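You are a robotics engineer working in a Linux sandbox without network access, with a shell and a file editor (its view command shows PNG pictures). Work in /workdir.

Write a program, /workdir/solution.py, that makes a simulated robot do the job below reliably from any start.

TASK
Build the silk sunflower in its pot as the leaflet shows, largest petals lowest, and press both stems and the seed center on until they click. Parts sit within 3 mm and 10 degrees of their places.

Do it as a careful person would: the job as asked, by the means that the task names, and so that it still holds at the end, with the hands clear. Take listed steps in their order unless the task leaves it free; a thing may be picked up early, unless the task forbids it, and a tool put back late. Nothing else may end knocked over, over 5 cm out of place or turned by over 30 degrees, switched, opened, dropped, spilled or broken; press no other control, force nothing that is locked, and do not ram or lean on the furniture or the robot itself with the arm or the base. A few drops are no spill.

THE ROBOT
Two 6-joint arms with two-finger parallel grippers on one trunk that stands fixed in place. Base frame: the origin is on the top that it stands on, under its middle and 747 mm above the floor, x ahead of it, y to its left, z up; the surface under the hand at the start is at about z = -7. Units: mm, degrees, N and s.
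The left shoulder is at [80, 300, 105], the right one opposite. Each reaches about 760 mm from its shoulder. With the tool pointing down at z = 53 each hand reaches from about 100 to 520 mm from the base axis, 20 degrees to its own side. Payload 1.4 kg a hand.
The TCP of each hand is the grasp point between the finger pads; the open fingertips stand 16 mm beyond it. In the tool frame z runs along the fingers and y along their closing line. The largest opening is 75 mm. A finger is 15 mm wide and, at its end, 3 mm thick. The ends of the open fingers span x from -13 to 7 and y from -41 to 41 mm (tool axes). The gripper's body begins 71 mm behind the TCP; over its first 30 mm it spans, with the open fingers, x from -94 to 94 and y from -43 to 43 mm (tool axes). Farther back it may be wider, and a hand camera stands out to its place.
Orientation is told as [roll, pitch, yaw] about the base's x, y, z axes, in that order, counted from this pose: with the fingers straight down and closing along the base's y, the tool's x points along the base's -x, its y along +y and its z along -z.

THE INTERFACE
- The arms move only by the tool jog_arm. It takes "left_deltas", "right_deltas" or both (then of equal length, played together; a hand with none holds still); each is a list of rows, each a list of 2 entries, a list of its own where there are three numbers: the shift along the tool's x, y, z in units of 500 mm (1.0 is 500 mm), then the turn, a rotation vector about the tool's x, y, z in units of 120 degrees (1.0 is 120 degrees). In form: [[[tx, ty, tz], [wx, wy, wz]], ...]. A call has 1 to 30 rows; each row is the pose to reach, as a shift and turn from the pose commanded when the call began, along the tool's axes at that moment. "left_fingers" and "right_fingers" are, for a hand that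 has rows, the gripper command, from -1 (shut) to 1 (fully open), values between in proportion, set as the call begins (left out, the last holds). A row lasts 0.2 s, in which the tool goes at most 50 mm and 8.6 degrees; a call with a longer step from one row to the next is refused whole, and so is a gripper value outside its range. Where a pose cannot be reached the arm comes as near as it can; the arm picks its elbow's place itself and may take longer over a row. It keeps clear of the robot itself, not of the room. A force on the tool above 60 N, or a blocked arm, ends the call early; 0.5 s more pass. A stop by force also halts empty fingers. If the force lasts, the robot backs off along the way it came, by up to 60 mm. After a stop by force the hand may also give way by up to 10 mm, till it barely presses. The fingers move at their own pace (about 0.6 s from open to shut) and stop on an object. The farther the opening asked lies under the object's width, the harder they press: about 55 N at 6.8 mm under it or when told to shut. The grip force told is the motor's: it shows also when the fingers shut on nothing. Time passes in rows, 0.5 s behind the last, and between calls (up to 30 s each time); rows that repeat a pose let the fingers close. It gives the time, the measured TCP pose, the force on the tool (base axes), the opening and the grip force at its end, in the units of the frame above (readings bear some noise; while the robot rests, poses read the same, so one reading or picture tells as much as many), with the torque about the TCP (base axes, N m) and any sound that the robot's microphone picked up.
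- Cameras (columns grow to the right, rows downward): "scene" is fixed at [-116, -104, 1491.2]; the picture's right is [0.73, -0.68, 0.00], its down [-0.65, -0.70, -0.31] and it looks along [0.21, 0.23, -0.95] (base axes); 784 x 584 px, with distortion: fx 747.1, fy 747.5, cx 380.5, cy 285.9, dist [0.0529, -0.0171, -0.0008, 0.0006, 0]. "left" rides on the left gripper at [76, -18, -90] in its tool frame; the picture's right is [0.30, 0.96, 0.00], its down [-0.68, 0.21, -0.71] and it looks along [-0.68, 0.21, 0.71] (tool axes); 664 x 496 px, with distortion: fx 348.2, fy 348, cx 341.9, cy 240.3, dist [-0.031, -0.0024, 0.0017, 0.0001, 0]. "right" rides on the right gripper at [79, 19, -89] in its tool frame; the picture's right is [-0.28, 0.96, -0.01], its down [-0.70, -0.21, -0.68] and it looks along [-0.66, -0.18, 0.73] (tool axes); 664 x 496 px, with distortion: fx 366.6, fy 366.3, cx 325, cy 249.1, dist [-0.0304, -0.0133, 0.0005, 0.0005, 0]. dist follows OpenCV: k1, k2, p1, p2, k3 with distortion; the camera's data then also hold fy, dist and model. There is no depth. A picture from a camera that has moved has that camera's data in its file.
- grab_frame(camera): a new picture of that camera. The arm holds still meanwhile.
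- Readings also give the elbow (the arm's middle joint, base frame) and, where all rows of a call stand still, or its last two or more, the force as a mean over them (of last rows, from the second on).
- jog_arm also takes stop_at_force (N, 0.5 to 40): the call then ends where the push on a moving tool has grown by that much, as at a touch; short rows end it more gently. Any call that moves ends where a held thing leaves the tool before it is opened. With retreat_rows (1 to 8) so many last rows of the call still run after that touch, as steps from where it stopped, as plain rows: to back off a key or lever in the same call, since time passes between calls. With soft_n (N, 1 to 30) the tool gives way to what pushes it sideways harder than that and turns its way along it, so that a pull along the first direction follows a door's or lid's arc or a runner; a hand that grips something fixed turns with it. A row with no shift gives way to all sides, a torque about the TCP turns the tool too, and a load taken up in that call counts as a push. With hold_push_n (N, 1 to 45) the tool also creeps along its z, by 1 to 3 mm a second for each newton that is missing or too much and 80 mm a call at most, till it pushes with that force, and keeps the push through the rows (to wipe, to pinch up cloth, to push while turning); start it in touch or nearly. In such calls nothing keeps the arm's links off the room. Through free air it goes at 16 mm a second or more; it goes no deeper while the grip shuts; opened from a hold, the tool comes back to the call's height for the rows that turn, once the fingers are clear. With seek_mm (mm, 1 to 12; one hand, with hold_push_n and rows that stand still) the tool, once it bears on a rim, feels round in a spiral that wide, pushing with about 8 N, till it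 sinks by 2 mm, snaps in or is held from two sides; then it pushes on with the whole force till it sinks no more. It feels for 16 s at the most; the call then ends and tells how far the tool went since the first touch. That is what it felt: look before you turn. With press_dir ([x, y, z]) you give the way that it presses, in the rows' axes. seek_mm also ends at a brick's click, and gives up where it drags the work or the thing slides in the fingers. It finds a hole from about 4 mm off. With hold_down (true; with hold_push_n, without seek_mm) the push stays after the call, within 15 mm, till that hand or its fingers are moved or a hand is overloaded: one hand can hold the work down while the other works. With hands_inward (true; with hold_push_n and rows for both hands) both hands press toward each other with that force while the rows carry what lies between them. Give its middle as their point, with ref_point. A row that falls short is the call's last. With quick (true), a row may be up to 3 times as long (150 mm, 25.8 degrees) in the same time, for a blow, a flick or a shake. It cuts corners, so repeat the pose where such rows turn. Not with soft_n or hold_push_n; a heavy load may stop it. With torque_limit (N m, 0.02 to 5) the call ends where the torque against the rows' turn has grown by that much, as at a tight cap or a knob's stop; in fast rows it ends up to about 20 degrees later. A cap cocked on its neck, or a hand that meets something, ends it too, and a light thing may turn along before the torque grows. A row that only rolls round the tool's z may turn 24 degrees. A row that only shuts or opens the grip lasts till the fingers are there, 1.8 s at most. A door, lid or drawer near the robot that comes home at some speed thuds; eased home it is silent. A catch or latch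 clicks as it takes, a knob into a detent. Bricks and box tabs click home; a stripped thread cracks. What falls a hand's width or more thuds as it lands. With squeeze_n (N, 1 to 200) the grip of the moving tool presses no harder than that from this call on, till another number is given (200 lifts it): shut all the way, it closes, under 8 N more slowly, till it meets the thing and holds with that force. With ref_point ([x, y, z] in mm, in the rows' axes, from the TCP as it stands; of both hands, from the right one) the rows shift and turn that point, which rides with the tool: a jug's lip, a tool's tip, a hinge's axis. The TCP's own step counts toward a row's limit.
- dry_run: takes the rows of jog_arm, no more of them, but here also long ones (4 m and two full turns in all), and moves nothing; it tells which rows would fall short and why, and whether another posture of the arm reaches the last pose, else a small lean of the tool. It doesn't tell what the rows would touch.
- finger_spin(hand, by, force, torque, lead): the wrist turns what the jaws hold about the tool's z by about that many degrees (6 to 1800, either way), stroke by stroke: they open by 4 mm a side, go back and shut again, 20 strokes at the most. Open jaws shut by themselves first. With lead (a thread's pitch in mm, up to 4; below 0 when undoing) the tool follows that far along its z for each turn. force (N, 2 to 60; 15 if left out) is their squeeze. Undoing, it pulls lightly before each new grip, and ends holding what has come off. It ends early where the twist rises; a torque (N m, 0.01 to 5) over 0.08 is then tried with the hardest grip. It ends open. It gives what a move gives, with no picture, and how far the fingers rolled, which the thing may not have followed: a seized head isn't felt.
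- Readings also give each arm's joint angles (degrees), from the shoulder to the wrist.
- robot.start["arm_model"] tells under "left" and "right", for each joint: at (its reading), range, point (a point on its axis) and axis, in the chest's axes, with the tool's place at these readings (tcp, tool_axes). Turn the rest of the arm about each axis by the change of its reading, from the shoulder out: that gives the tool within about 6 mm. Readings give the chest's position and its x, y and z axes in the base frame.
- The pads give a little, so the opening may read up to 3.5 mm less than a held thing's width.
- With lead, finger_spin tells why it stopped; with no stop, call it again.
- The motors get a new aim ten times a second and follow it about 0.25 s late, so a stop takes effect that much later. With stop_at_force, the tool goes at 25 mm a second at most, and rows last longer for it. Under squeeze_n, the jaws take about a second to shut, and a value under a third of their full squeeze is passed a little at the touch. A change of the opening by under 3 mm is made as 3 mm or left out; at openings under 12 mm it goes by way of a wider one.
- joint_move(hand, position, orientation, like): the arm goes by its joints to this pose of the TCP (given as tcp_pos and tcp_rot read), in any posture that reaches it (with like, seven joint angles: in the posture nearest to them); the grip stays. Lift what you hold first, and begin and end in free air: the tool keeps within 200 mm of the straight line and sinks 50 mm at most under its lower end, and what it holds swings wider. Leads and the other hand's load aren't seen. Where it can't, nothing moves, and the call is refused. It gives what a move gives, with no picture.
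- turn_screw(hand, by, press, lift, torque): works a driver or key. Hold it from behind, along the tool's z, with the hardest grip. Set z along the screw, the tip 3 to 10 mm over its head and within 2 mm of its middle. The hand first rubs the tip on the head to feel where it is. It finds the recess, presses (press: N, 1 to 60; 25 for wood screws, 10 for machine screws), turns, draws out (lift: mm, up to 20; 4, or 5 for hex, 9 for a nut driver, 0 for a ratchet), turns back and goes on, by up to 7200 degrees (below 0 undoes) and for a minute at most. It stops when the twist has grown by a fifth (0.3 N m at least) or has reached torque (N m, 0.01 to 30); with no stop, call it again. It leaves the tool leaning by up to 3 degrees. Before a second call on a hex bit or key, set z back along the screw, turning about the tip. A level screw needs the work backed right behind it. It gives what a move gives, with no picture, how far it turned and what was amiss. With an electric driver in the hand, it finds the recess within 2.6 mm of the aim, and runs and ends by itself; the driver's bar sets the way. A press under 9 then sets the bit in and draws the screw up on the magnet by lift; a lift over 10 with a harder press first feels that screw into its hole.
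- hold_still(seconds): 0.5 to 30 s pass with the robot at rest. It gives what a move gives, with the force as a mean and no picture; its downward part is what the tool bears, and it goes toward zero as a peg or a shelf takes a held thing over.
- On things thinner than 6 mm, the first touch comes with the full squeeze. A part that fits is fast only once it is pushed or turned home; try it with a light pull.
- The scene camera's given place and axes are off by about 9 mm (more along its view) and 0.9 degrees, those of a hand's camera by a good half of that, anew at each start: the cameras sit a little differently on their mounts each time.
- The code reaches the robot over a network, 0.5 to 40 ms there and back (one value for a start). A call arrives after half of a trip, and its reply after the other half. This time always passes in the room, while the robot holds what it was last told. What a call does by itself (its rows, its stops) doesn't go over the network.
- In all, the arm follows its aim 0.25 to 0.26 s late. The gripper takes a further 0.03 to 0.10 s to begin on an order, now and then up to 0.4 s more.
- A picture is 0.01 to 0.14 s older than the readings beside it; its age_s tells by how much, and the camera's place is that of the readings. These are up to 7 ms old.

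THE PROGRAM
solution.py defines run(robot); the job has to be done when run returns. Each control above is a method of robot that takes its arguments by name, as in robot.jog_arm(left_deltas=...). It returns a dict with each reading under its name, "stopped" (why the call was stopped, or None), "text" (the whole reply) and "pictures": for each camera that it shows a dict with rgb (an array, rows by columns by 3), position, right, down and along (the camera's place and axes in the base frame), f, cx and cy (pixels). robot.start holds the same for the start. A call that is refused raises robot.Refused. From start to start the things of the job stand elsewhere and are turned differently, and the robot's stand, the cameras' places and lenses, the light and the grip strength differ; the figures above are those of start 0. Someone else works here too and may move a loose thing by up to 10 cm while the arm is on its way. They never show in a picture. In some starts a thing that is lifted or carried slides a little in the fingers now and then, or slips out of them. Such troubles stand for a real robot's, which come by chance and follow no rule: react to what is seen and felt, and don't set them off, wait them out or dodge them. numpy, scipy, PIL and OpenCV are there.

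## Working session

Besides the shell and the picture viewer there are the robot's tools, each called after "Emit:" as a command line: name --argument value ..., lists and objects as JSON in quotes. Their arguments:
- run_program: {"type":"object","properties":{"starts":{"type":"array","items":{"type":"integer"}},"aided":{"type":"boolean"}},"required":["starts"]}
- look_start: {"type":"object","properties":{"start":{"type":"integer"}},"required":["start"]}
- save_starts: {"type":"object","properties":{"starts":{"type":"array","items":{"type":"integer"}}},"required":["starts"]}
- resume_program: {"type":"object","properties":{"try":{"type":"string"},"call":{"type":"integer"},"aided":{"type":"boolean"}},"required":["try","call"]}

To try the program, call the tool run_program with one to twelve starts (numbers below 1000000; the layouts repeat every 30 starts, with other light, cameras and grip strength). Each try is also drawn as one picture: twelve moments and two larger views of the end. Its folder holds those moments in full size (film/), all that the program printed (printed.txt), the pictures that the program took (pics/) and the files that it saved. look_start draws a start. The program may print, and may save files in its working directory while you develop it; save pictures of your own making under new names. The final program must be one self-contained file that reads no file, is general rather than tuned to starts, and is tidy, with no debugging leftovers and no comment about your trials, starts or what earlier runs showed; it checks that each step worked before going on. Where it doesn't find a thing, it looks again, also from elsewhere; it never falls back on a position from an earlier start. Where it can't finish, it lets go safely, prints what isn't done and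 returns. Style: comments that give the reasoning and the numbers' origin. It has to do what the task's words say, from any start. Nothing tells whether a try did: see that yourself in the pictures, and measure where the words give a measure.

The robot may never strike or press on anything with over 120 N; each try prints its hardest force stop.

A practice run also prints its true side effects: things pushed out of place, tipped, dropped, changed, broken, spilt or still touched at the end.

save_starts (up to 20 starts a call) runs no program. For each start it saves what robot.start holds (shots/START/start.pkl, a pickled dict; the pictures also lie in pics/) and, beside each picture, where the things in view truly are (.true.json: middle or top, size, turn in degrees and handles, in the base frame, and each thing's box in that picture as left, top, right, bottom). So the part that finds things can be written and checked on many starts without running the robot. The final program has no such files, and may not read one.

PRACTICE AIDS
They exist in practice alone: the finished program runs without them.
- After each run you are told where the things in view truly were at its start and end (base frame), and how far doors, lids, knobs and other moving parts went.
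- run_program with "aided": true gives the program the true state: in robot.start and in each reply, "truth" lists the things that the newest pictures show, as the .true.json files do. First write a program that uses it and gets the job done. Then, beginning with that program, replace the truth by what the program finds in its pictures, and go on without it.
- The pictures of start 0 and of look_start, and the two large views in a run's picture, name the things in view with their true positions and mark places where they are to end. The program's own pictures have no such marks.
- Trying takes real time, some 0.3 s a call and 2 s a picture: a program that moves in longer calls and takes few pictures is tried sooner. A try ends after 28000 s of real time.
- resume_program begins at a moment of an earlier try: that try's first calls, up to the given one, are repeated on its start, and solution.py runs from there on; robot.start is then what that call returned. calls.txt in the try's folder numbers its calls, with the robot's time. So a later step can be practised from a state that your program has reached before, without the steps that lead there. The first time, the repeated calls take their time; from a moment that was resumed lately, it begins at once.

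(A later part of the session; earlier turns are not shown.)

```bash
cd /workdir && cat dev/src/50_view.py dev/src/60_calib.py dev/src/70_rig.py dev/src/72_look.py
```

```text
# ---------------------------------------------------------------------------------------------
# Pictures
# ---------------------------------------------------------------------------------------------
# A whole finger and its carriage as faces n . (x, y from the pad, z) <= d, to tell what they hide.
FINGER_FACES = [np.array([[0, -1, 0, 0], [0, 0, 1, 15], [1, 0, 0.06, 6.8], [-0.8, 0, 0.6, 14], [0, 0.95, 0.3, 7.2]]),
                np.array([[0, 0, 1, -62], [1, 0, 0, 15], [-1, 0, 0, 100]], float)]


def behind_fingers(eye, points, opening, margin=1.2):
    """Whether the fingers cut the lines from the eye to the points (all in the tool frame)."""
    hidden = np.zeros(points.shape[:-1], bool)
    for sign in (1, -1):
        for faces in FINGER_FACES:
            normals = faces[:, :3] * [1, sign, 1]
            closing = (points - eye) @ normals.T + 1e-9
            share = (faces[:, 3] + margin + faces[:, 1] * opening / 2 - normals @ eye) / closing
            enter, leave = np.where(closing < 0, share, 0).max(-1), np.where(closing > 0, share, 1).min(-1)
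            hidden |= np.maximum(enter, 0) < np.minimum(leave, 1)
    return hidden


def camera_axes(picture):
    u, _, v = np.linalg.svd(np.array([picture["right"], picture["down"], picture["along"]], float).T)
    return u @ v


class View:
    """A picture with its lens and its camera's place; for a hand camera, the calibrated place."""

    def __init__(self, picture, arm=None):
        self.rgb = np.ascontiguousarray(picture["rgb"][..., :3], np.uint8)
        self.focal = np.array([picture["f"], picture.get("fy", picture["f"])], float)
        self.centre = np.array([picture["cx"], picture["cy"]], float)
        self.dist = np.array(picture.get("dist", np.zeros(5)), float)
        self.place, self.axes = np.array(picture["position"], float), camera_axes(picture)
        self.arm, self.steady = arm, False
        if arm is not None:
            R = self.axes @ arm.told_mount[1].T
            self.reading = inverse(arm.side, self.place - R @ arm.told_mount[0], R)
            self.play, self.width, self.steady = arm.play.copy(), arm.width, steady(arm.side, self.reading)
            self.relocate()

    @cached_property
    def smooth(self):
        return cv2.GaussianBlur(self.rgb.astype(np.float32), (0, 0), 0.6)

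    def relocate(self):
        arm = self.arm
        self.tool = p, R = arm.pose_at(arm.true_joints(self.reading, self.play))
        self.place, self.axes = p + R @ arm.mount[0], R @ arm.mount[1]

    def bend(self, xy):
        k1, k2, p1, p2, k3 = self.dist
        x, y = xy[..., 0], xy[..., 1]
        r2 = np.minimum(x * x + y * y, 2.5)  # the polynomial folds back far outside the picture
        k = 1 + r2 * (k1 + r2 * (k2 + r2 * k3))
        return np.stack([x * k + 2 * p1 * x * y + p2 * (r2 + 2 * x * x),
                         y * k + 2 * p2 * x * y + p1 * (r2 + 2 * y * y)], -1)

    def pixels(self, points):
        c = (points - self.place) @ self.axes
        return self.bend(c[..., :2] / np.maximum(c[..., 2:], 1e-3 * norm(c)[..., None])) * self.focal + self.centre

    def flat(self, pixels):
        """Where a pinhole camera with unit focal length would show these pixels."""
        seen = (np.asarray(pixels, float) - self.centre) / self.focal
        xy = seen
        for _ in range(6):
            xy = xy + seen - self.bend(xy)
        return xy

    def rays(self, pixels):
        xy = self.flat(pixels)
        return unit(np.concatenate([xy, np.ones_like(xy[..., :1])], -1) @ self.axes.T)

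    def on_level(self, pixels, z):
        rays = self.rays(pixels)
        return self.place + rays * ((z - self.place[2]) / np.minimum(rays[..., 2:], -1e-3))

    def inside(self, pixels, border=2):
        high = np.array(self.rgb.shape[1::-1]) - 1 - border
        return np.all((pixels >= border) & (pixels <= high), -1)

    def shows(self, points):
        """Whether points lie in the picture and are not hidden by this hand's fingers."""
        shown = self.inside(self.pixels(points), 5)
        if self.arm is not None:
            p, R = self.tool
            shown &= ~behind_fingers(self.arm.mount[0], (points - p) @ R, self.width)
        return shown

    def zoom(self, point):
        """Pixels per mm at a point."""
        return self.focal[0] / max((point - self.place) @ self.axes[:, 2], 1.0)


# ---------------------------------------------------------------------------------------------
# Calibration. The readings are off by degrees, the fits are a millimetre wide. So each start
# begins with pictures from many postures; the joint offsets and the cameras' mounts are those
# that make the same specks (leaflet, parts, room) line up in all of them.
# ---------------------------------------------------------------------------------------------
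# Spreads of the unknowns: joint offsets, mount shift (mm), mount turn, foot tilt (degrees), sag.
SPREAD = np.array([0.7, 0.5, 0.5, 2.2, 1.2, 2.7] + [5.0] * 3 + [0.4] * 3 + [0.25] * 2 + [0.008, 0.02, 0.04] + [15.0] * 3)
WOBBLE = 0.04  # degrees that a joint is off in one picture alone; now and then it is far more


def speck_tracks(views):
    """Specks seen in three or more views: view numbers, speck numbers, pinhole coordinates."""
    sift = cv2.SIFT_create(1100, contrastThreshold=0.02)
    found = []
    for view in views:
        keys, looks = sift.detectAndCompute(cv2.cvtColor(view.rgb, cv2.COLOR_RGB2GRAY), None)
        if looks is None:
            keys, looks = [], np.ones((0, 128), np.float32)
        pixels = np.array([key.pt for key in keys]).reshape(-1, 2) - 0.25  # SIFT's doubling shifts them
        found.append((view.flat(pixels), np.sqrt(looks / np.maximum(looks.sum(1, keepdims=True), 1))))
    parent = {}

    def root(node):
        while parent.setdefault(node, node) != node:
            node = parent[node]
        return node

    for i, (xy_i, looks_i) in enumerate(found):
        for j, (xy_j, looks_j) in enumerate(found[:i]):
            if min(len(xy_i), len(xy_j)) < 20:
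                continue
            apart = np.sqrt(np.maximum(2 - 2 * looks_i @ looks_j.T, 0))
            best, two = apart.argmin(1), np.partition(apart, 1, axis=1)
            good = (two[:, 0] < 0.75 * two[:, 1]) & (apart.argmin(0)[best] == np.arange(len(best)))
            good &= norm(xy_i - xy_j[best]) > 0.01  # specks on the fingers ride along
            good = np.flatnonzero(good)
            if len(good) < 16:
                continue
            _, agree = cv2.findEssentialMat(xy_i[good], xy_j[best[good]], np.eye(3), cv2.USAC_ACCURATE,
                                            0.999, 0.8 / views[i].focal[0])
            if agree is not None and agree.sum() >= 14:
                for k in good[agree[:, 0] > 0]:
                    parent[root((i, k))] = root((j, best[k]))
    tracks = {}
    for node in parent:
        tracks.setdefault(root(node), []).append(node)
    tracks = [t for t in tracks.values() if len({i for i, _ in t}) == len(t) >= 3]
    if len(tracks) < 100:
        raise Trouble("too few specks to calibrate the arms")
    return (np.array([i for t in tracks for i, _ in t]), np.repeat(np.arange(len(tracks)), list(map(len, tracks))),
            np.array([found[i][0][k] for t in tracks for i, k in t]))


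def cross_matrix(v):
    return np.cross(np.eye(3), v[..., None, :])


def calibrate(arms, views, tracks=None):
    """Bundle adjustment. Sets the arms' offsets and mounts; gives the well-seen specks' places."""
    which, speck, seen = tracks or speck_tracks(views)
    size, count = len(SPREAD), speck[-1] + 1
    owner = np.array([arms.index(view.arm) for view in views])
    readings, plays = np.array([v.reading for v in views]), np.array([v.play for v in views])
    focal = np.array([view.focal[0] for view in views])[which, None]
    columns = np.c_[size * owner[which, None] + np.arange(size), size * len(arms) + 6 * which[:, None] + np.arange(6)]

    def cameras(x):
        places, axes = np.zeros((len(views), 3)), np.zeros((len(views), 3, 3))
        for k, (arm, part) in enumerate(zip(arms, x)):
            arm.offset, arm.tilt = part[:6].copy(), turn(FOOT_TILT + [*part[12:14], 0])
            arm.sag, arm.shift = SAG + [0, *part[14:17], 0, 0], part[17:].copy()
            arm.mount = arm.told_mount[0] + part[6:9], turn(part[9:12]) @ arm.told_mount[1]
            mine = owner == k
            p, R = arm.pose_at(arm.true_joints(readings[mine], plays[mine] + wobble[mine]))
            places[mine], axes[mine] = p + R @ arm.mount[0], R @ arm.mount[1]
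        return places, axes

    def by_speck(values):
        return np.add.reduceat(values, np.searchsorted(speck, np.arange(count)))

    x, wobble = np.zeros((len(arms), size)), np.zeros((len(views), 6))
    places, axes = cameras(x)
    # First guess: the depth along a speck's first ray at which its other rays pass nearest.
    rays = unit(np.einsum("nij,nj->ni", axes[which], np.c_[seen, np.ones(len(seen))]))
    first = np.searchsorted(speck, np.arange(count))
    tries = places[which[first], None] + np.geomspace(150, 5000, 40)[:, None] * rays[first, None]
    misses = by_speck(norm(unit(tries[speck] - places[which, None]) - rays[:, None]))
    points = tries[np.arange(count), misses.argmin(1)]

    for step in range(32):
        moves = []
        for k in range(size):
            nudged = cameras(x + 1e-3 * np.eye(size)[k])
            moves.append(np.c_[nudged[0] - places, np.radians(turn_of(nudged[1] @ axes.transpose(0, 2, 1)))] / 1e-3)
        moves = np.stack(moves, -1)
        sight = points[speck] - places[which]
        c = np.einsum("nji,nj->ni", axes[which], sight)
        depth = np.maximum(c[:, 2:], 30)
        error = (c[:, :2] / depth - seen) * focal
        # Wrong matches lose their say as the tolerance shrinks from 25 px to the specks' own noise.
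        weight = 1 / np.sqrt(1 + (norm(error) / max(0.5, 25 * 0.82 ** step)) ** 2) / 0.6
        lens = np.concatenate([np.tile(np.eye(2), (len(c), 1, 1)), -(c[:, :2] / depth)[..., None]], 2)
        d_point = (weight[:, None] * focal / depth)[..., None] * lens @ axes[which].transpose(0, 2, 1)
        d_own = np.concatenate([-d_point, d_point @ cross_matrix(sight)], 2) @ moves[which]
        d_arms = np.zeros((len(c), 2, x.size + wobble.size))
        np.put_along_axis(d_arms, columns[:, None], np.concatenate([d_own, d_own[..., :6]], 2), 2)
        misfit = (error * weight[:, None])[..., None]
        damping = (3 / norm(points - places.mean(0)))[:, None, None] ** 2 * np.eye(3)
        inverse_point = np.linalg.inv(by_speck(d_point.transpose(0, 2, 1) @ d_point) + damping)
        mixed, pull = by_speck(d_point.transpose(0, 2, 1) @ d_arms), by_speck(d_point.transpose(0, 2, 1) @ misfit)
        # The specks' places are eliminated first (Schur complement), which leaves a small system.
        prior = np.r_[np.tile(SPREAD, len(arms)) ** -2.0, 1 / (WOBBLE ** 2 + wobble.ravel() ** 2 / 4)]
        flat, shared = d_arms.reshape(-1, len(prior)), (inverse_point @ mixed).reshape(-1, len(prior))
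        normal = flat.T @ flat + np.diag(prior) - shared.T @ mixed.reshape(shared.shape)
        slope = flat.T @ misfit.ravel() + prior * np.r_[x.ravel(), wobble.ravel()] - shared.T @ pull.ravel()
        change = -np.linalg.solve(normal, slope)
        points -= (inverse_point @ (pull + mixed @ change[:, None]))[..., 0]
        x += change[:x.size].reshape(x.shape)
        wobble += change[x.size:].reshape(wobble.shape)
        places, axes = cameras(x)

    for view in views:
        view.relocate()
    good = norm(error) < 1.5
    if min(good[owner[which] == k].sum() for k in range(len(arms))) < 300:
        raise Trouble("the pictures do not agree well enough to calibrate the arms")
    spread = np.sqrt(np.trace(inverse_point, axis1=1, axis2=2))
    DEBUG.update(x=x, cov=np.linalg.inv(normal), err=norm(error), which=which, wobble=wobble)
    return points[(by_speck(good.astype(int)) >= 3) & (spread < 5)]




class Rig:
    """Both arms and what is known of the table."""

    def __init__(self, robot):
        self.robot, self.rng = robot, np.random.default_rng(0)
        self.table, self.scale, self.sized = -7.0, 1.0, False  # until the pot is measured
        self.headroom = 0.0  # how high over the table the arms stay while things on it are unknown
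        self.wall = 0.0  # how far to the left the room is known to be free
        self.fixed = {}  # solids to keep clear of, by name
        self.loose = []  # the things that wait on the table
        self.flower = []  # the pot and the parts on it, from the bottom up
        self.hints = []  # things that were glimpsed, to be looked at better when they are needed
        self.missed = []  # things that a close look did not show where they had been sighted
        self.places = [foot_of(side) for side in SIDES.values()]  # points known to be on the table
        self.grey = {}  # the table's colour by arm; None stands for the scene camera
        self.unchecked = []  # the part that has yet to be inspected: as it should sit, and as it was left
        self.fallen = set()  # kinds of parts that have slipped out of the fingers
        self.rounds = self.jams = self.corrections = 0  # of the present part
        self.faults = []  # what could not be set right
        self.facing, self.planned = 0.0, False  # the bearing of the bow's right loop, and whether it is chosen
        self.clicks = 0  # heard since the present part came over its peg
        self.working = None
        self.arms = [Arm(self, name) for name in SIDES]

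    def listen(self, reply):
        heard = reply["text"].partition("heard:")[2]
        self.clicks += "snap" in heard or "click" in heard
        return reply

    def note(self, reply):
        for arm in self.arms:
            arm.note(reply)
        return self.listen(reply)

    def picture(self, camera):
        return self.listen(self.robot.grab_frame(camera=camera))["pictures"][camera]

    def other(self, arm):
        return self.arms[1 - self.arms.index(arm)]

    def retire(self, arm):
        if norm((arm.q - arm.rest) * JOINT_STRIDE) > 50:
            self.working = arm
            arm.travel(arm.rest, margin=35)

    def use(self, arm):
        """One arm works at a time; the other one rests."""
        self.retire(self.other(arm))
        self.working = arm
        return arm

    def looker(self):
        """The arm that is to look at the flower: rather an empty one, and rather the one that is there."""
        return self.use(max(self.arms, key=lambda arm: (arm.favour * (1 if arm.held is None else 0.5), arm is self.working)))

    def widen(self, wall):
        self.wall = max(self.wall, wall)
        for arm in self.arms:
            arm.choose_rest()

    def solids(self, arm=None, without=()):
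        """What stands in an arm's way, or will once it is that arm's turn."""
        solids = STAND + list(self.fixed.values())
        if arm is not None:
            other = self.other(arm)
            middles, radii = other.balls(other.q if arm is self.working else other.rest)
            solids = solids + [Balls(middles, radii + 25 + arm.shyness)]
        things = self.loose + self.flower + self.unchecked
        return solids + [solid for thing in things if thing not in without for solid in thing.solids()]

    def bounds(self, handled=()):
        """The table and the wall. A part that is handled tells best how low the table lies under it."""
        table = min([self.table + self.headroom] + [thing.p[2] - thing.kind.tall * thing.scale for thing in handled])
        return [Plane(UP, table), Plane([0, -1, 0], -self.wall)]

    def waiting(self, kind):
        return [thing for thing in self.loose if thing.kind is kind]


# ---------------------------------------------------------------------------------------------
# Close looks
# ---------------------------------------------------------------------------------------------
# A part in plain sight shows over 80 % of its edges, one on the flower over 50, a wrong place about 25.
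GOOD_SHARE, FAIR_SHARE, POOR_SHARE = 0.6, 0.48, 0.28


class Missing(Trouble):
    """A thing is not where it was thought to be."""

    def __init__(self, thing):
        super().__init__("the %s is not where it was" % thing.kind.name)
        self.thing = thing


def in_frame(arm, local, margin):
    """Whether the hand's camera shows points of the tool frame, `margin` mm clear of the fingers."""
    eye, axes = arm.mount
    seen = (local - eye) @ axes
    shown = np.all(np.abs(seen[..., :2]) < [0.82, 0.61] * seen[..., 2:], -1)
    shown[shown] = ~behind_fingers(eye, local[shown], FULL_OPENING if arm.held is None else arm.width, margin)
    return shown


def view_posture(arm, middle, size, distance, elevation, before=(), without=(), also=None, backdrop=()):
    """A posture whose camera has a free sight of a point, from another side than the views `before`.

    `size` is how far the sight has to be free to its sides and up and down; `also` are points
    that had better be in the picture too, `backdrop` solids that had better not lie behind the point.
    """
    rng, count, (eye, axes) = arm.rig.rng, 4000, arm.mount
    load, solids = arm.load(), arm.rig.solids(arm, without)
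    # Nearest and farthest, in units of the distance; an unsteady posture is the last resort.
    for near, far, fussy in [(0.9, 2.2, True)] * 2 + [(0.7, 1.5, True), (0.7, 3.0, True)] * 2 + [(0.8, 3.5, False)] * 3:
        yaws = arm.heading(middle) + rng.uniform(-110, 110, count)
        R = tool_axes(yaws, rng.uniform(-15, 55, count))
        flat = rng.uniform([-0.8, -0.6], [0.8, 0.4], (count, 2))
        away = distance * rng.uniform(near, rng.uniform(1.0, far, count))
        p = middle - (R @ (eye + away[:, None] * unit(np.c_[flat, np.ones(count)]) @ axes.T)[..., None])[..., 0]
        q, room = arm.solve(p, R)
        places = p + R @ eye
        across = unit(np.cross(middle - places, UP))
        keys = middle + np.stack([a * size[0] * across + b * size[1] * UP
                                  for b in (0, 1, -1) for a in (0, 1, -1)], 1)
        local = (keys - p[:, None]) @ R
        slope = np.degrees(np.arcsin(unit(places - middle)[:, 2]))
        score = (-3 * np.abs(away / distance - 0.9) - np.abs(slope - elevation) / 15 - norm(flat)
                 - np.abs(yaws - arm.heading(middle)) / 90 - norm((q - arm.q) * JOINT_STRIDE) / 500)
        if also is not None:
            score += 3 * in_frame(arm, (also - p[:, None]) @ R, 3.0).mean(1)
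        if backdrop:
            beyond = middle + unit(middle - places)[:, None] * np.arange(20.0, 320, 15)[:, None]
            score -= 4 * (distance_to(backdrop, beyond).min(1) < 5)
        if before:
            apart = np.array([norm(unit(places - middle) - unit(view.place - middle)) for view in before]).min(0)
            score += 6 * np.minimum(apart, 0.8)
        fit = (room > 4) & (slope > 3) & (steady(arm.side, q, 0.25) | (not fussy))
        order = np.flatnonzero(fit & in_frame(arm, local, 3.0).all(1))
        order = order[np.argsort(-score[order])]
        for first in range(0, len(order), 40):
            chunk = order[first:first + 40]
            free = arm.gaps(q[chunk], arm.hand(FULL_OPENING if arm.held is None else 0.0)) > 16
            rays = unit(local[chunk] - eye)
            past = norm(np.cross(rays[:, :, None], load[:, :3] - eye)) - load[:, 3]
            free &= np.all((past > 0) | (rays @ (load[:, :3] - eye).T < 0), (1, 2))
            shares = np.linspace(0.05, 0.95, 19)[:, None, None]
            sight = keys[chunk][:, None, :3] * (1 - shares) + places[chunk][:, None, None] * shares
            free &= distance_to(solids, sight).min((1, 2)) > 0
            if free.any():
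                return q[chunk[free.argmax()]]
    raise Cramped("no place to look from")


def look_at(arm, *where, **more):
    arm.travel(view_posture(arm, *where, **more), FULL_OPENING if arm.held is None else None)
    return arm.look()


def fit_thing(thing, views, search, sizing=False):
    spread = [max(search / 3, 5.0)] * 2 + [12.0 if thing.kind in RINGS or thing.doubt else 5.0]
    spread += [thing.lean, thing.lean, 0, 0.02 * sizing]
    model, p, upright = thing.model.above(-thing.shown), thing.p, turn([0, 0, thing.facing])
    if thing.guide is not None:
        p, search = fit_model(thing.guide, views, p, upright, thing.scale, spread, search).p, 3.5
    tips = [thing.R] + [turn(18 * level(a)) @ upright for a in range(0, 360, 72)] if thing.lean > 3 else [upright]
    scales = np.arange(0.93, 1.09, 0.015) if sizing else [thing.scale]
    return max((fit_model(model, views, p, R, scale, spread, search) for R in tips for scale in scales),
               key=lambda fit: sum(fit.shares))


def facing_in(thing, views, droop=0.0):
    """The turn about its axis (degrees) that best lays a leaf's or the bow's marks on its colour."""
    turns, marks = np.arange(-180.0, 180), thing.kind.marks
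    axes = thing.R @ turn(np.multiply.outer(turns, UP)) @ turn([0, droop, 0])
    points = thing.p + thing.scale * marks[:, :3] @ axes.transpose(0, 2, 1)
    score = -0.02 * np.abs(turns)  # where little of it is in sight, it stays as it was thought to be
    for view in views:
        coloured = has_colour(colours_at(view, view.pixels(points)), view.arm.rig.grey[view.arm], thing.kind)
        score = score + ((coloured - 0.5) * view.shows(points) * marks[:, 3]).sum(1)
    return turns[np.argmax(ndimage.gaussian_filter1d(score, 2.5, mode="wrap"))]


def measure(arm, thing, count=2, sizing=False, earlier=()):
    """Look at a thing from `count` sides and put it where these and the `earlier` pictures show it.

    Pictures of the peg also take in the part that has just been put on it.
    """
    kind, beside, on_table = thing.kind, arm.rig.unchecked, thing in arm.rig.loose
    half = min(thing.shown + 8 * bool(beside), 60.0) / 2 if kind is not POT else 4.0
    wide = max(45.0 if kind is POT else 26.0 if kind is SEED else 14.0, 0.7 * thing.doubt)
    distance = max(165.0 if kind is POT else 140.0, 2.4 * thing.doubt)
    elevation = 45.0 if kind not in STEMS else 38.0 if beside else 25.0
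    marked, tried, good = (beside or [thing])[0], [], []
    greens = [solid for other in arm.rig.loose + arm.rig.flower + beside if other.kind in (LEAF, CALYX, UPPER)
              for solid in other.solids() if thing.guide is not None and norm(solid.place - thing.p[:2]) > 20]
    while len(good) < count:
        marks = None if marked.kind.marks is None else marked.p + marked.kind.marks[::5, :3] @ marked.R.T
        tried.append(look_at(arm, thing.on_axis(half), (wide, half + 3), distance, elevation,
                             [*earlier, *tried], [thing, *beside], marks, greens))
        fit = fit_thing(thing, [*earlier, *good, tried[-1]], 8.0 + thing.doubt / 4 if good else max(thing.doubt, 18.0), sizing)
        if fit.share > (GOOD_SHARE if on_table or thing.doubt else FAIR_SHARE) and (on_table or sizing or abs(fit.p[2] - thing.p[2]) < 9):
            good.append(tried[-1])
            for other in arm.rig.flower + beside if not on_table else []:  # the flower moves as one
                other.p = other.p + (fit.p - thing.p) * (other is not thing)
            thing.p, thing.R, thing.scale = fit.p, fit.R, fit.scale
        elif len(tried) - len(good) == 3 or fit.share < POOR_SHARE and not good:
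            raise Missing(thing)
    thing.views = [*earlier, *good]
    if thing.doubt:
        thing.doubt = 0.0
        measure(arm, thing)
    elif kind.marks is not None:
        thing.R = thing.R @ turn([0, 0, facing_in(thing, good)])


def find_flower(arm):
    """Someone may have moved the pot: look for its rim from farther off, till two pictures agree."""
    parts, views, found = arm.rig.flower + arm.rig.unchecked, [], []
    pot = parts[0]
    steps = np.arange(-105.0, 106, 35)
    places = [pot.p + [x, y, 0] for x in steps for y in steps if np.hypot(x, y) < pot.doubt + 15]
    for _ in range(4):
        views.append(look_at(arm, pot.p, (75.0, 7.0), 270.0, 40.0, views, parts))
        fit = max((fit_model(pot.model, views[-1:], place, pot.R, pot.scale, [10, 10, 1.0, 0, 0, 0, 0.02], 24.0)
                   for place in places), key=lambda fit: fit.hits)
        for other in found:
            if norm(other.p - fit.p) < 14 and max(fit.share, other.share) > POOR_SHARE:
                shift = at_height((fit.p + other.p) / 2 - pot.p, 0.0)
                for part in parts:
                    part.p, part.doubt = part.p + shift, 0.0
                return
        found.append(fit)
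    arm.favour *= 0.4
    raise Trouble("the pot is not to be seen")
```

```bash
cd /workdir && cat dev/src/74_survey.py dev/src/80_pick.py
```

```text
# ---------------------------------------------------------------------------------------------
# Looking the table over from above
# ---------------------------------------------------------------------------------------------
TALL_THINGS, FLAT_THINGS = 122.0, 25.0  # headroom while the pot or the stems are unknown, or only other parts


def high_postures(arm):
    """Many safe postures well over the table, with their tool poses."""
    rng, count = arm.rig.rng, 6000
    headings = rng.uniform(-105, 105, count)
    p = arm.foot + level(headings) * rng.uniform(130, 450, (count, 1)) + rng.uniform(150, 350, (count, 1)) * UP
    R = tool_axes(headings + rng.uniform(-100, 100, count), rng.uniform(-25, 50, count))
    R = R @ turn(rng.uniform([-20, 0, -30], [20, 0, 30], (count, 3)))
    q, room = arm.solve(p, R)
    good = np.flatnonzero((room > 6) & upright_enough(q) & steady(arm.side, q))
    good = good[np.concatenate([arm.gaps(q[chunk], arm.hand(FULL_OPENING)) > 38 for chunk in np.array_split(good, 10)])]
    if not len(good):
        raise Trouble("no room over the table for the %s arm" % arm.name)
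    return q[good], p[good], R[good]


def varied_views(arm, middle, count):
    """Pictures that all look toward one place, with the joints as different as can be."""
    q, p, R = high_postures(arm)
    toward = (unit(middle - p - R @ arm.mount[0]) * (R @ arm.mount[1][:, 2])).sum(1)
    q, chosen = q[np.argsort(-np.minimum(toward, np.cos(np.radians(33))), kind="stable")[:6 * count]], [0]
    while len(chosen) < count:
        chosen.append(norm(q[:, None] - q[chosen]).min(1).argmax())
    views = []
    while chosen:
        arm.travel(q[chosen.pop(norm((q[chosen] - arm.q) * JOINT_STRIDE).argmin())], FULL_OPENING, margin=35)
        views.append(arm.look())
    return views


def leaflet_box(specks, rng):
    """The leaflet's printed face holds most of the specks. Its bare rim is 25 mm wide, its prop 165 deep."""
    near = specks[np.all((specks > [280, -900, 25]) & (specks < [1000, 900, 330]), 1)]
    if len(near) < 60:
        raise Trouble("the leaflet was not seen")
    a, b, c = near[rng.integers(len(near), size=(3, 300))]
    normals = np.cross(b - a, c - a)
    on = np.abs(near @ normals.T - (a * normals).sum(1)) < 4 * norm(normals)
    face = near[on[:, on.sum(0).argmax()]]
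    inward = np.linalg.svd(face - face.mean(0), full_matrices=False)[2][2]
    inward *= np.sign(inward[0])
    across = unit(np.cross(UP, inward))
    axes = np.stack([inward, across, np.cross(inward, across)], 1)
    low, high = np.sort(face @ axes, 0)[[1, -2]] + [[0, -38, -150], [165, 38, 22]]
    return Box(axes @ (low + high) / 2, axes, (high - low) / 2)


def first_look(rig):
    """Calibrate the arms, find the leaflet and take hints from the scene camera.

    Nothing is known yet, so the table counts as full: things up to 115 mm high anywhere, the
    leaflet leaning back from about the hands' starting line, and the wall just beside the left
    arm's foot plate.
    """
    rig.headroom = TALL_THINGS
    scenes = [View(rig.robot.start["pictures"]["scene"])]
    rig.fixed = {"leaflet": Box([600, -145, 55], turn([0, 22, 0]), [185, 605, 165]),
                 "scene camera": Balls(scenes[0].place[None], np.array([90.0]))}
    middles, radii = rig.arms[0].balls(rig.arms[0].q)
    rig.widen(max(440.0, (middles[:, 1] + radii).max() + 10))
    for arm in rig.arms:
        p, _ = arm.pose
        arm.line(p - 60 * level(arm.heading(p)) + 50 * UP, tool_axes(arm.heading(p), 10))
        rig.retire(arm)
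    views = []
    for count in (16, 10, 10):
        for arm in rig.arms:
            scenes.append(View(rig.picture("scene")))
            views += varied_views(rig.use(arm), np.array([570.0, -70, 120]), count)
        try:
            rig.fixed["leaflet"] = leaflet_box(calibrate(rig.arms, views), rig.rng)
            break
        except Trouble as trouble:
            print("More pictures are needed:", trouble)
    else:
        raise Trouble("the arms could not be calibrated")
    scenes.append(View(rig.picture("scene")))
    rig.grey = {arm: grey_of([view for view in views + scenes if view.arm is arm]) for arm in (*rig.arms, None)}
    for scene in scenes:
        take_in(rig, scene, [])


def overview(rig, points, weights):
    """A picture from above of as many of the points as can be, and how well it shows each (0 to 1)."""
    choices = []
    for arm in rig.arms:
        q, p, R = (column[:700] for column in high_postures(arm))
        places = (p + R @ arm.mount[0])[:, None]
        # Near and steep is best.
        sight = (in_frame(arm, (points - p[:, None]) @ R, 6.0) * unit(places - points)[..., 2] ** 2
                 * np.minimum(380 / norm(places - points), 1))
        for k in np.argsort(-sight @ weights)[:max(1500 // len(points), 5)]:
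            clear = sight[k] * in_sight(places[k], points, rig.solids(arm))
            choices.append((clear @ weights * (1.15 if arm is rig.working else 1), arm, q[k], clear))
    _, arm, q, clear = max(choices, key=lambda choice: choice[0])
    rig.use(arm).travel(q, FULL_OPENING, margin=35)
    return arm.look(), clear


def lacking(rig, kinds):
    known = [thing.kind for thing in rig.loose + rig.flower]
    return {kind for kind in kinds if known.count(kind) < kinds.count(kind)}


def unsettled(thing):
    """A fallen part may lean on another; a ring that has hung stands up to 25 mm higher, on its petals."""
    thing.p, thing.doubt, thing.lean = thing.p + (12 if thing.kind in RINGS else 4) * UP, 30.0, 8.0
    return thing


def nearness(thing, others):
    """How far a thing lies from those of the others that it could be taken for; 130 mm stands for none."""
    return np.array([norm(thing.middle - other.middle) for other in others if other.kind in LOOK_ALIKE[thing.kind]] + [130.0])


def take_in(rig, view, kinds, need=0.0):
    """Note what a picture shows: sure things of the kinds that are asked for, and hints.

    The scene camera's place is off by centimetres, and seen aslant a part's height stretches its
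    outline; so only a hand camera's steep view of a whole thing is sure, unless close looks there
    have come to nothing. As the `need` grows from 0 to 1, less will do.
    """
    hints = []
    for match in spot(view, rig.grey[view.arm], rig.table, rig.scale, rig.solids(view.arm)):
        thing, kind = match.thing, match.thing.kind
        if view.arm is not None and match.score > 0.7 and kind not in (SEED, BLOCK):  # brown may be a shadow
            rig.widen(thing.p[1] + kind.reach + 30)  # the room goes on that far at least
        if nearness(thing, rig.loose).min() < 30:
            continue
        sure = (view.arm is not None and unit(view.place - thing.p)[2] > 0.66 - 0.15 * need
                and match.whole > 0.85 - 0.4 * need and np.sum(nearness(thing, rig.missed) < 110) < 2 + int(4 * need))
        fallen = lacking(rig, kinds) & rig.fallen & LOOK_ALIKE[kind]
        if kind in RINGS and fallen:  # it may stand on its drooped petals, which hides its size
            kind = fallen.pop()
            thing = Thing(kind, thing.p, thing.R, thing.scale)
        elif match.score < (0.78 if kind in fallen else 0.86) - 0.15 * need:
            sure = False
        if not sure or kind not in lacking(rig, kinds):
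            hints.append(thing)
            continue
        (rig.flower if kind is POT else rig.loose).append(unsettled(thing) if kind in rig.fallen else thing)
        if kind is BLOCK:
            rig.loose += [stem_in(thing, hole, LOWER) for hole in STEM_HOLES]  # until they are told apart
    rig.hints = hints + rig.hints


def search(rig, kinds):
    """Look until things of all these kinds are known: where there are hints, else all over the table."""
    around = np.array([radius * level(a) for radius in (25, 70, 115) for a in range(0, 360, 45)])
    cells = MAP[::7, ::7].reshape(-1, 3)
    cells = cells[np.min([norm(cells - arm.foot) for arm in rig.arms], 0) < 700]
    seen, tried = np.zeros(len(cells)), []
    for need in np.linspace(0, 1, 50):
        wanted = lacking(rig, kinds)
        if not wanted:
            return

        def news(hint):
            """Most for a hint apart from known things and in front of the robot; less after each look at it."""
            looks = sum(norm(hint.middle - place) < 40 for place in tried)
            return (nearness(hint, rig.loose).min() * 0.4 ** looks * bool(LOOK_ALIKE[hint.kind] & wanted)
                    - norm(hint.middle - [300, 0, 0]) / 100)

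        if max(map(news, rig.hints), default=0) < 32:
            take_in(rig, View(rig.picture("scene")), kinds)
        hint = max(rig.hints, key=news, default=None)
        if hint is not None and news(hint) >= 32:
            tried.append(hint.middle)
            view, _ = overview(rig, at_height(hint.middle, hint.p[2]) + around, np.repeat([3.0, 3.0, 1.0], 8))
        else:
            view, clear = overview(rig, cells, np.exp(-4 * seen))
            seen += clear
            tried = tried[1:]  # in time, each hint gets another look
        take_in(rig, view, kinds, need)
    if lacking(rig, kinds):
        raise Lost("not found: " + ", ".join(kind.name for kind in lacking(rig, kinds)))


def stem_in(block, hole, kind):
    return Thing(kind, block.p + block.scale * (block.R @ hole + (kind.tall - BLOCK.tall) * UP), np.eye(3), block.scale)


def nearest_arm(rig, thing):
    """The arm that has a thing nearest to the middle of its reach."""
    return rig.use(min(rig.arms, key=lambda arm: (abs(norm(thing.middle - arm.foot) - 330) + 100) / arm.favour))


def tell_stems(rig, block):
    """See which of the stems that still wait stands in which hole."""
    arm, guessed = nearest_arm(rig, block), [thing for thing in rig.loose if thing.kind in STEMS]
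    kinds = [kind for kind in ORDER[len(rig.flower):] if kind in STEMS]
    ways = [[stem_in(block, hole, kind) for hole, kind in zip(holes, kinds)] for holes in (STEM_HOLES, STEM_HOLES[::-1])]
    views, scores = [], np.zeros(2)
    while len(views) < 2 or np.ptp(scores) < 0.3:
        if len(views) == 4:
            raise Missing(block)
        views.append(look_at(arm, block.p + 32 * UP, (42.0, 34.0), 190.0, 30.0, views, guessed))
        scores += [np.mean([fit_thing(stem, views[-1:], 10.0).share for stem in way]) for way in ways]
    rig.loose = [thing for thing in rig.loose if thing not in guessed] + ways[scores.argmax()]


def take_stock(rig):
    """Find whatever is still needed and not known. The tall things come first, for the arms' sake."""
    if not rig.sized:
        search(rig, [POT, BLOCK])
        rig.headroom, pot = FLAT_THINGS, rig.flower[0]
        measure(nearest_arm(rig, pot), pot, 3, sizing=True)
        rig.scale, rig.table, rig.sized = pot.scale, pot.p[2] - POT.tall * pot.scale, True
        for thing in rig.loose:
            thing.scale, thing.p[2] = rig.scale, rig.table + thing.kind.tall * rig.scale
    search(rig, [kind for kind in ORDER if kind not in STEMS] + [BLOCK] * (UPPER in ORDER[len(rig.flower):]))
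    rig.headroom, rig.hints = 0.0, []
    if len(rig.waiting(LOWER)) == 2:
        tell_stems(rig, rig.waiting(BLOCK)[0])
    rig.places += [thing.middle for thing in rig.loose + rig.flower[:1]]


# ---------------------------------------------------------------------------------------------
# Gripping. The closing line is always level. The arm reaches high or far only with its fingers
# leaning forward, and a part keeps that lean from the table to the flower.
# ---------------------------------------------------------------------------------------------
LEANS, BEARINGS = np.r_[-24.0, -12.0, 0:51:5], np.arange(0.0, 360, 10)
TIP_HALF, TIP_LENGTH = 5.9, 15.5  # the corners of a fingertip, from the TCP
SPARE_OPENING = 16.0
# Newtons. Push fits take up to 38 and friction some more; the robot stops at 60.
LASTING_PRESS, HARD_PRESS, MOST_PRESS = 19.0, 46.0, 54.0


def grip_pose(thing, yaw, lean):
    """The tool pose that has the thing's axis on the pads, a little ahead of their lowest corner."""
    tipped = swing(UP, thing.R[:, 2])
    R = tipped @ tool_axes(yaw, lean)
    lean = np.asarray(lean)[..., None]
    way = np.where(lean < 0, -1, 1)
    corner = thing.on_axis(thing.kind.depth) - level(yaw) @ tipped.T * way * (0.4 + 5.5 * (1 - np.abs(lean) / 55) ** 2)
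    return corner - way * TIP_HALF * R[..., 0] - TIP_LENGTH * R[..., 2], R


def strongest_press(arm, q, spot, hand):
    """The push (N) up to which the robot lets the motors aim where they have to."""
    pushes = np.linspace(19, HARD_PRESS, 10)
    allowed = [(joint_room(arm.reading_for(aim)) > 0) & (clearance(arm, aim, hand) > SAFE_GAP)
               for aim in (q + push_offsets(arm.side, q, spot, push) for push in pushes)]
    return np.r_[15, pushes][np.cumprod(allowed, 0).sum(0)]


def ease(arm, thing, rise, without, pressing=False):
    """For each lean and bearing, how well the arm holds the thing there and up to `rise` higher.

    From 0 to 8, by the room left to the joint stops and to things around; below 0 it cannot.
    """
    leans, yaws = (a.ravel() for a in np.meshgrid(LEANS, BEARINGS + thing.facing, indexing="ij"))
    p, R = grip_pose(thing, yaws, leans)
    q, room = zip(*(arm.solve(p + z * UP, R) for z in (0, rise / 2, rise)))
    score = np.minimum(np.min(room, 0) - 2.5, 8.0)
    hand = hand_balls(thing.kind.width + SPARE_OPENING, arm.told_mount[0])
    for postures in q:
        open_ = np.flatnonzero(score > 0)
        if len(open_):
            score[open_] = np.minimum(score[open_], (arm.gaps(postures[open_], hand, without) - SAFE_GAP) * 2)
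    # Upright fingers straight ahead of a well bent arm are steadiest and best calibrated.
    score *= np.clip((q[0][:, 2] - 25) / 35, 0.2, 1) * np.where(steady(arm.side, q[0], 0.25), 1, 0.3)
    score *= 1 - 0.3 * np.abs(wrap(yaws - arm.heading(thing.p))) / 180 - 0.3 * np.abs(leans - 15) / 35
    open_ = np.flatnonzero(score > 0)
    if pressing and len(open_):
        spot = ((thing.p - p)[:, None] @ R)[open_, 0]
        score[open_] *= (strongest_press(arm, q[0][open_], spot, hand) / HARD_PRESS) ** 5
    return score.reshape(len(LEANS), len(BEARINGS))


def lift_for(kind):
    """How far the hand comes and goes straight: past a stem's tip, or till the petals hang free."""
    return max(35.0, kind.depth + 14, 0 if kind in STEMS else 4 - kind.hanging[:, 3].min())


def table_ease(arm, thing, gone=()):
    return ease(arm, thing, lift_for(thing.kind), [thing, *gone])


class Grip:
    """The best way for an arm to take a thing, given its ease here and where the thing is to go."""

    def __init__(self, arm, thing, here, there):
        self.arm, self.thing = arm, thing
        if thing.kind.grips is None:
            both = np.minimum(here, there.max(1, keepdims=True))
        else:
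            off = np.abs(wrap(2 * BEARINGS)) / 2 / thing.kind.grips
            both = np.where(off <= 1, np.minimum(here, there) * (1 - 0.4 * off ** 2), -1.0)
        row, column = np.unravel_index((both + 0.01 * here * (both > 0)).argmax(), both.shape)
        self.score, self.lean, self.yaw = both[row, column], LEANS[row], BEARINGS[column] + thing.facing


def best(grips):
    return max(grips, key=lambda grip: grip.score * grip.arm.favour)


def confirm(arm, thing):
    """A last look: someone may have moved the thing while the hand was on its way.

    Also, the robot's stand can give under a far stretched arm, so that the earlier views put the
    thing too near or too far. Its size in this picture tells that to about a millimetre.
    """
    model, views = thing.model.above(-thing.shown), [arm.look()]
    fit = fit_model(model, views, thing.p, thing.R, thing.scale, [0.8, 0.8, 0.3, 0.2, 0.2, 0, 0], 3.5)
    free = fit_model(model, views, thing.p, thing.R, thing.scale, [8.0, 8.0, 8.0, 0.2, 0.2, 0, 0], 10.0)
    if free.share > max(0.8, fit.share + 0.03) and 3.0 < norm(free.p - thing.p) < 15.0:
        fit = free
    elif fit.share < 0.42 or norm(fit.p - thing.p) > (4.5 if fit.share > 0.8 else 3.0):
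        raise Missing(thing)
    thing.p = fit.p


def holds(arm, thing):
    """Whether the opening fits the thing; the pads give by up to 3.5 mm."""
    return -4.5 < arm.width - thing.kind.width * thing.scale < 2.5


def take(grip, rise):
    """Come straight down from `rise` above a thing and shut the fingers on it."""
    arm, thing, kind = grip.arm, grip.thing, grip.thing.kind
    opening = kind.width * thing.scale + SPARE_OPENING
    p, R = grip_pose(thing, grip.yaw, grip.lean)
    spot = R.T @ (thing.p - p)
    arm.approach(p + rise * UP, R, opening + SPARE_OPENING)
    if thing in arm.rig.loose:
        confirm(arm, thing)
    arm.line(thing.p - R @ spot + 14 * UP, R, opening=opening)
    arm.centre(spot, thing.p + 12 * UP, 0.8)
    if not arm.creep(spot, thing.p, 3.0) and arm.point(spot)[2] > thing.p[2] + 2.5:
        raise Missing(thing)
    arm.fingers(0.0, 200.0 if kind in (*STEMS, SEED) else 30.0)
    if not holds(arm, thing):
        arm.fingers(opening)
        raise Missing(thing)
    p, R = arm.pose
    arm.held = held = thing.moved(-R.T @ p, R.T)
    held.p[1] -= held.on_axis(kind.depth)[1]  # the pads have centred it


def pick(grip):
    arm, thing, kind = grip.arm, grip.thing, grip.thing.kind
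    take(grip, lift_for(kind))
    arm.rig.loose.remove(thing)
    arm.source, arm.tries = thing, 0
    if kind in STEMS:  # out of its 29 mm hole, without dragging the block
        arm.creep(arm.held.on_axis(kind.length), thing.on_axis(kind.length) + 32 * thing.R[:, 2], 4.0, 0.5)
    arm.withdraw()
    check_hold(arm)


def check_hold(arm, bumped=False):
    """See how the part sits in the fingers; True if it has turned there.

    One picture cannot tell a shift along its line of sight, so that is left as it was.
    """
    held, view = arm.held, arm.look()
    p, R = view.tool
    part = held.moved(p, R)
    pivot = part.on_axis(part.kind.depth - 3)
    ray = unit(pivot - view.place)
    side = unit(np.cross(ray, part.R[:, 2]))

    def fit_from(tip, turning, search):
        tipped = turn(tip * R[:, 1])
        return fit_model(part.model, [view], pivot + tipped @ (part.p - pivot), tipped @ part.R, part.scale,
                         [0.2, 3.0, 3.0, turning, turning, 0, 0.01], search, 0.0,
                         (pivot, np.stack([ray, side, np.cross(side, ray)], 1)))

    firm, free = fit_from(0, 0.4, 4.0), fit_from(0, 5.0, 4.0)
    if free.share < 0.7 and (firm.share < 0.5 or norm(firm.p - part.p) > 1.2):
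        free = max([free] + [fit_from(tip, 5.0, 12.0) for tip in (0, 8, -8, 18, -18)], key=lambda fit: fit.hits * fit.share)
    # A part that sits still often fits a little better when turned, so that alone proves nothing.
    likely = bumped and free.share > 0.75 and angle_between(free.R[:, 2], part.R[:, 2]) > 3.0
    turned = free.hits > firm.hits * (1.1 if likely else 1.44)
    fit = free if turned else firm
    if not holds(arm, held) or fit.share < 0.4:
        raise Missing(held)
    if turned or norm(fit.p - part.p) > 2.5:
        print("The %s has slid in the fingers." % held.kind.name)
    held.p, held.R = R.T @ (fit.p - p), R.T @ fit.R
    return turned


def placing_pose(arm, target, easy):
    """The tool pose that has the held part upright at the target, from the table of ease there."""
    held = arm.held
    lean = np.degrees(np.arctan2(-held.R[0, 2], -held.R[2, 2]))
    yaw = target.facing - bearing_of(tool_axes(0.0, lean) @ held.R[:, 0])
    if held.kind.grips is None:
        yaw = target.facing + BEARINGS[easy[np.abs(LEANS - lean).argmin()].argmax()]
    R = tool_axes(yaw, lean)
    R = swing(R @ held.R[:, 2], UP) @ R
    return target.p - R @ held.p, R


def let_go(arm):
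    """Open the fingers and draw the hand straight up; gives the part as it was left."""
    arm.relax()
    thing = arm.held.moved(*arm.pose)
    arm.fingers(thing.kind.width * thing.scale + SPARE_OPENING)
    arm.held = None
    arm.withdraw()
    return thing


def put_down(arm, place):
    """Lower the held part until the table bears it; a ring may stay standing on its drooped petals."""
    kind = place.kind
    p, R = placing_pose(arm, place, table_ease(arm, place))
    arm.approach(p + lift_for(kind) * UP, R)
    end, goal = arm.held.on_axis(kind.length), place.on_axis(kind.length)
    if kind in STEMS:
        goal = at_height(enter(arm, place.on_axis(kind.tall - BLOCK.tall), sum(ASIDES, [])), goal[2])
    arm.creep(end, goal - 0.5 * UP, 4.0)
    arm.rig.loose.append(unsettled(place) if kind in RINGS else place)
    let_go(arm)


def free_places(rig, thing, count):
    """Places for a part with room round them, among points that are known to be on the table."""
    solids, places = rig.solids(without=[thing]), []
    for _ in range(1500):
        point = rig.rng.dirichlet(np.ones(3)) @ rig.rng.choice(rig.places, 3)
        place = Thing(thing.kind, at_height(point, rig.table + thing.kind.tall * rig.scale),
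                      turn([0, 0, rig.rng.uniform(0, 360)]), rig.scale)
        if (norm(point - rig.flower[0].middle) > 160 and len(places) < count
                and all(distance_to(solids, at_height(post.place, post.low + 5)) > post.radius + 16 for post in place.solids())):
            places.append(place)
    return places


def set_aside(rig, thing, onward):
    """Move a part to a place from which an arm can take it on; `onward` is each arm's ease at its goal."""
    here, choices = {arm: table_ease(arm, thing) for arm in rig.arms}, []
    for place in free_places(rig, thing, 40):
        there = {arm: table_ease(arm, place, [thing]) for arm in rig.arms}
        first = best(Grip(arm, thing, here[arm], there[arm]) for arm in rig.arms)
        second = best(Grip(arm, place, there[arm], onward[arm]) for arm in rig.arms)
        if min(first.score, second.score) > 0:
            choices.append((first.score * second.score, first.arm, place))
    if not choices:
        raise Cramped("no way to take the %s" % thing.kind.name)
    _, arm, place = max(choices, key=lambda choice: choice[0])
    print("Setting the %s down elsewhere, for a better grip." % thing.kind.name)
    fetch(rig.use(arm), thing, table_ease(arm, place, [thing]))
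    put_down(arm, place)


def fetch(arm, thing, there):
    measure(arm, thing)
    grip = Grip(arm, thing, table_ease(arm, thing), there)
    if grip.score <= 0:
        raise Cramped("the %s arm has no grip on the %s" % (arm.name, thing.kind.name))
    note(thing.kind.name, arm.name, "score %.1f lean %d yaw %.0f" % (grip.score, grip.lean, grip.yaw))
    pick(grip)
```

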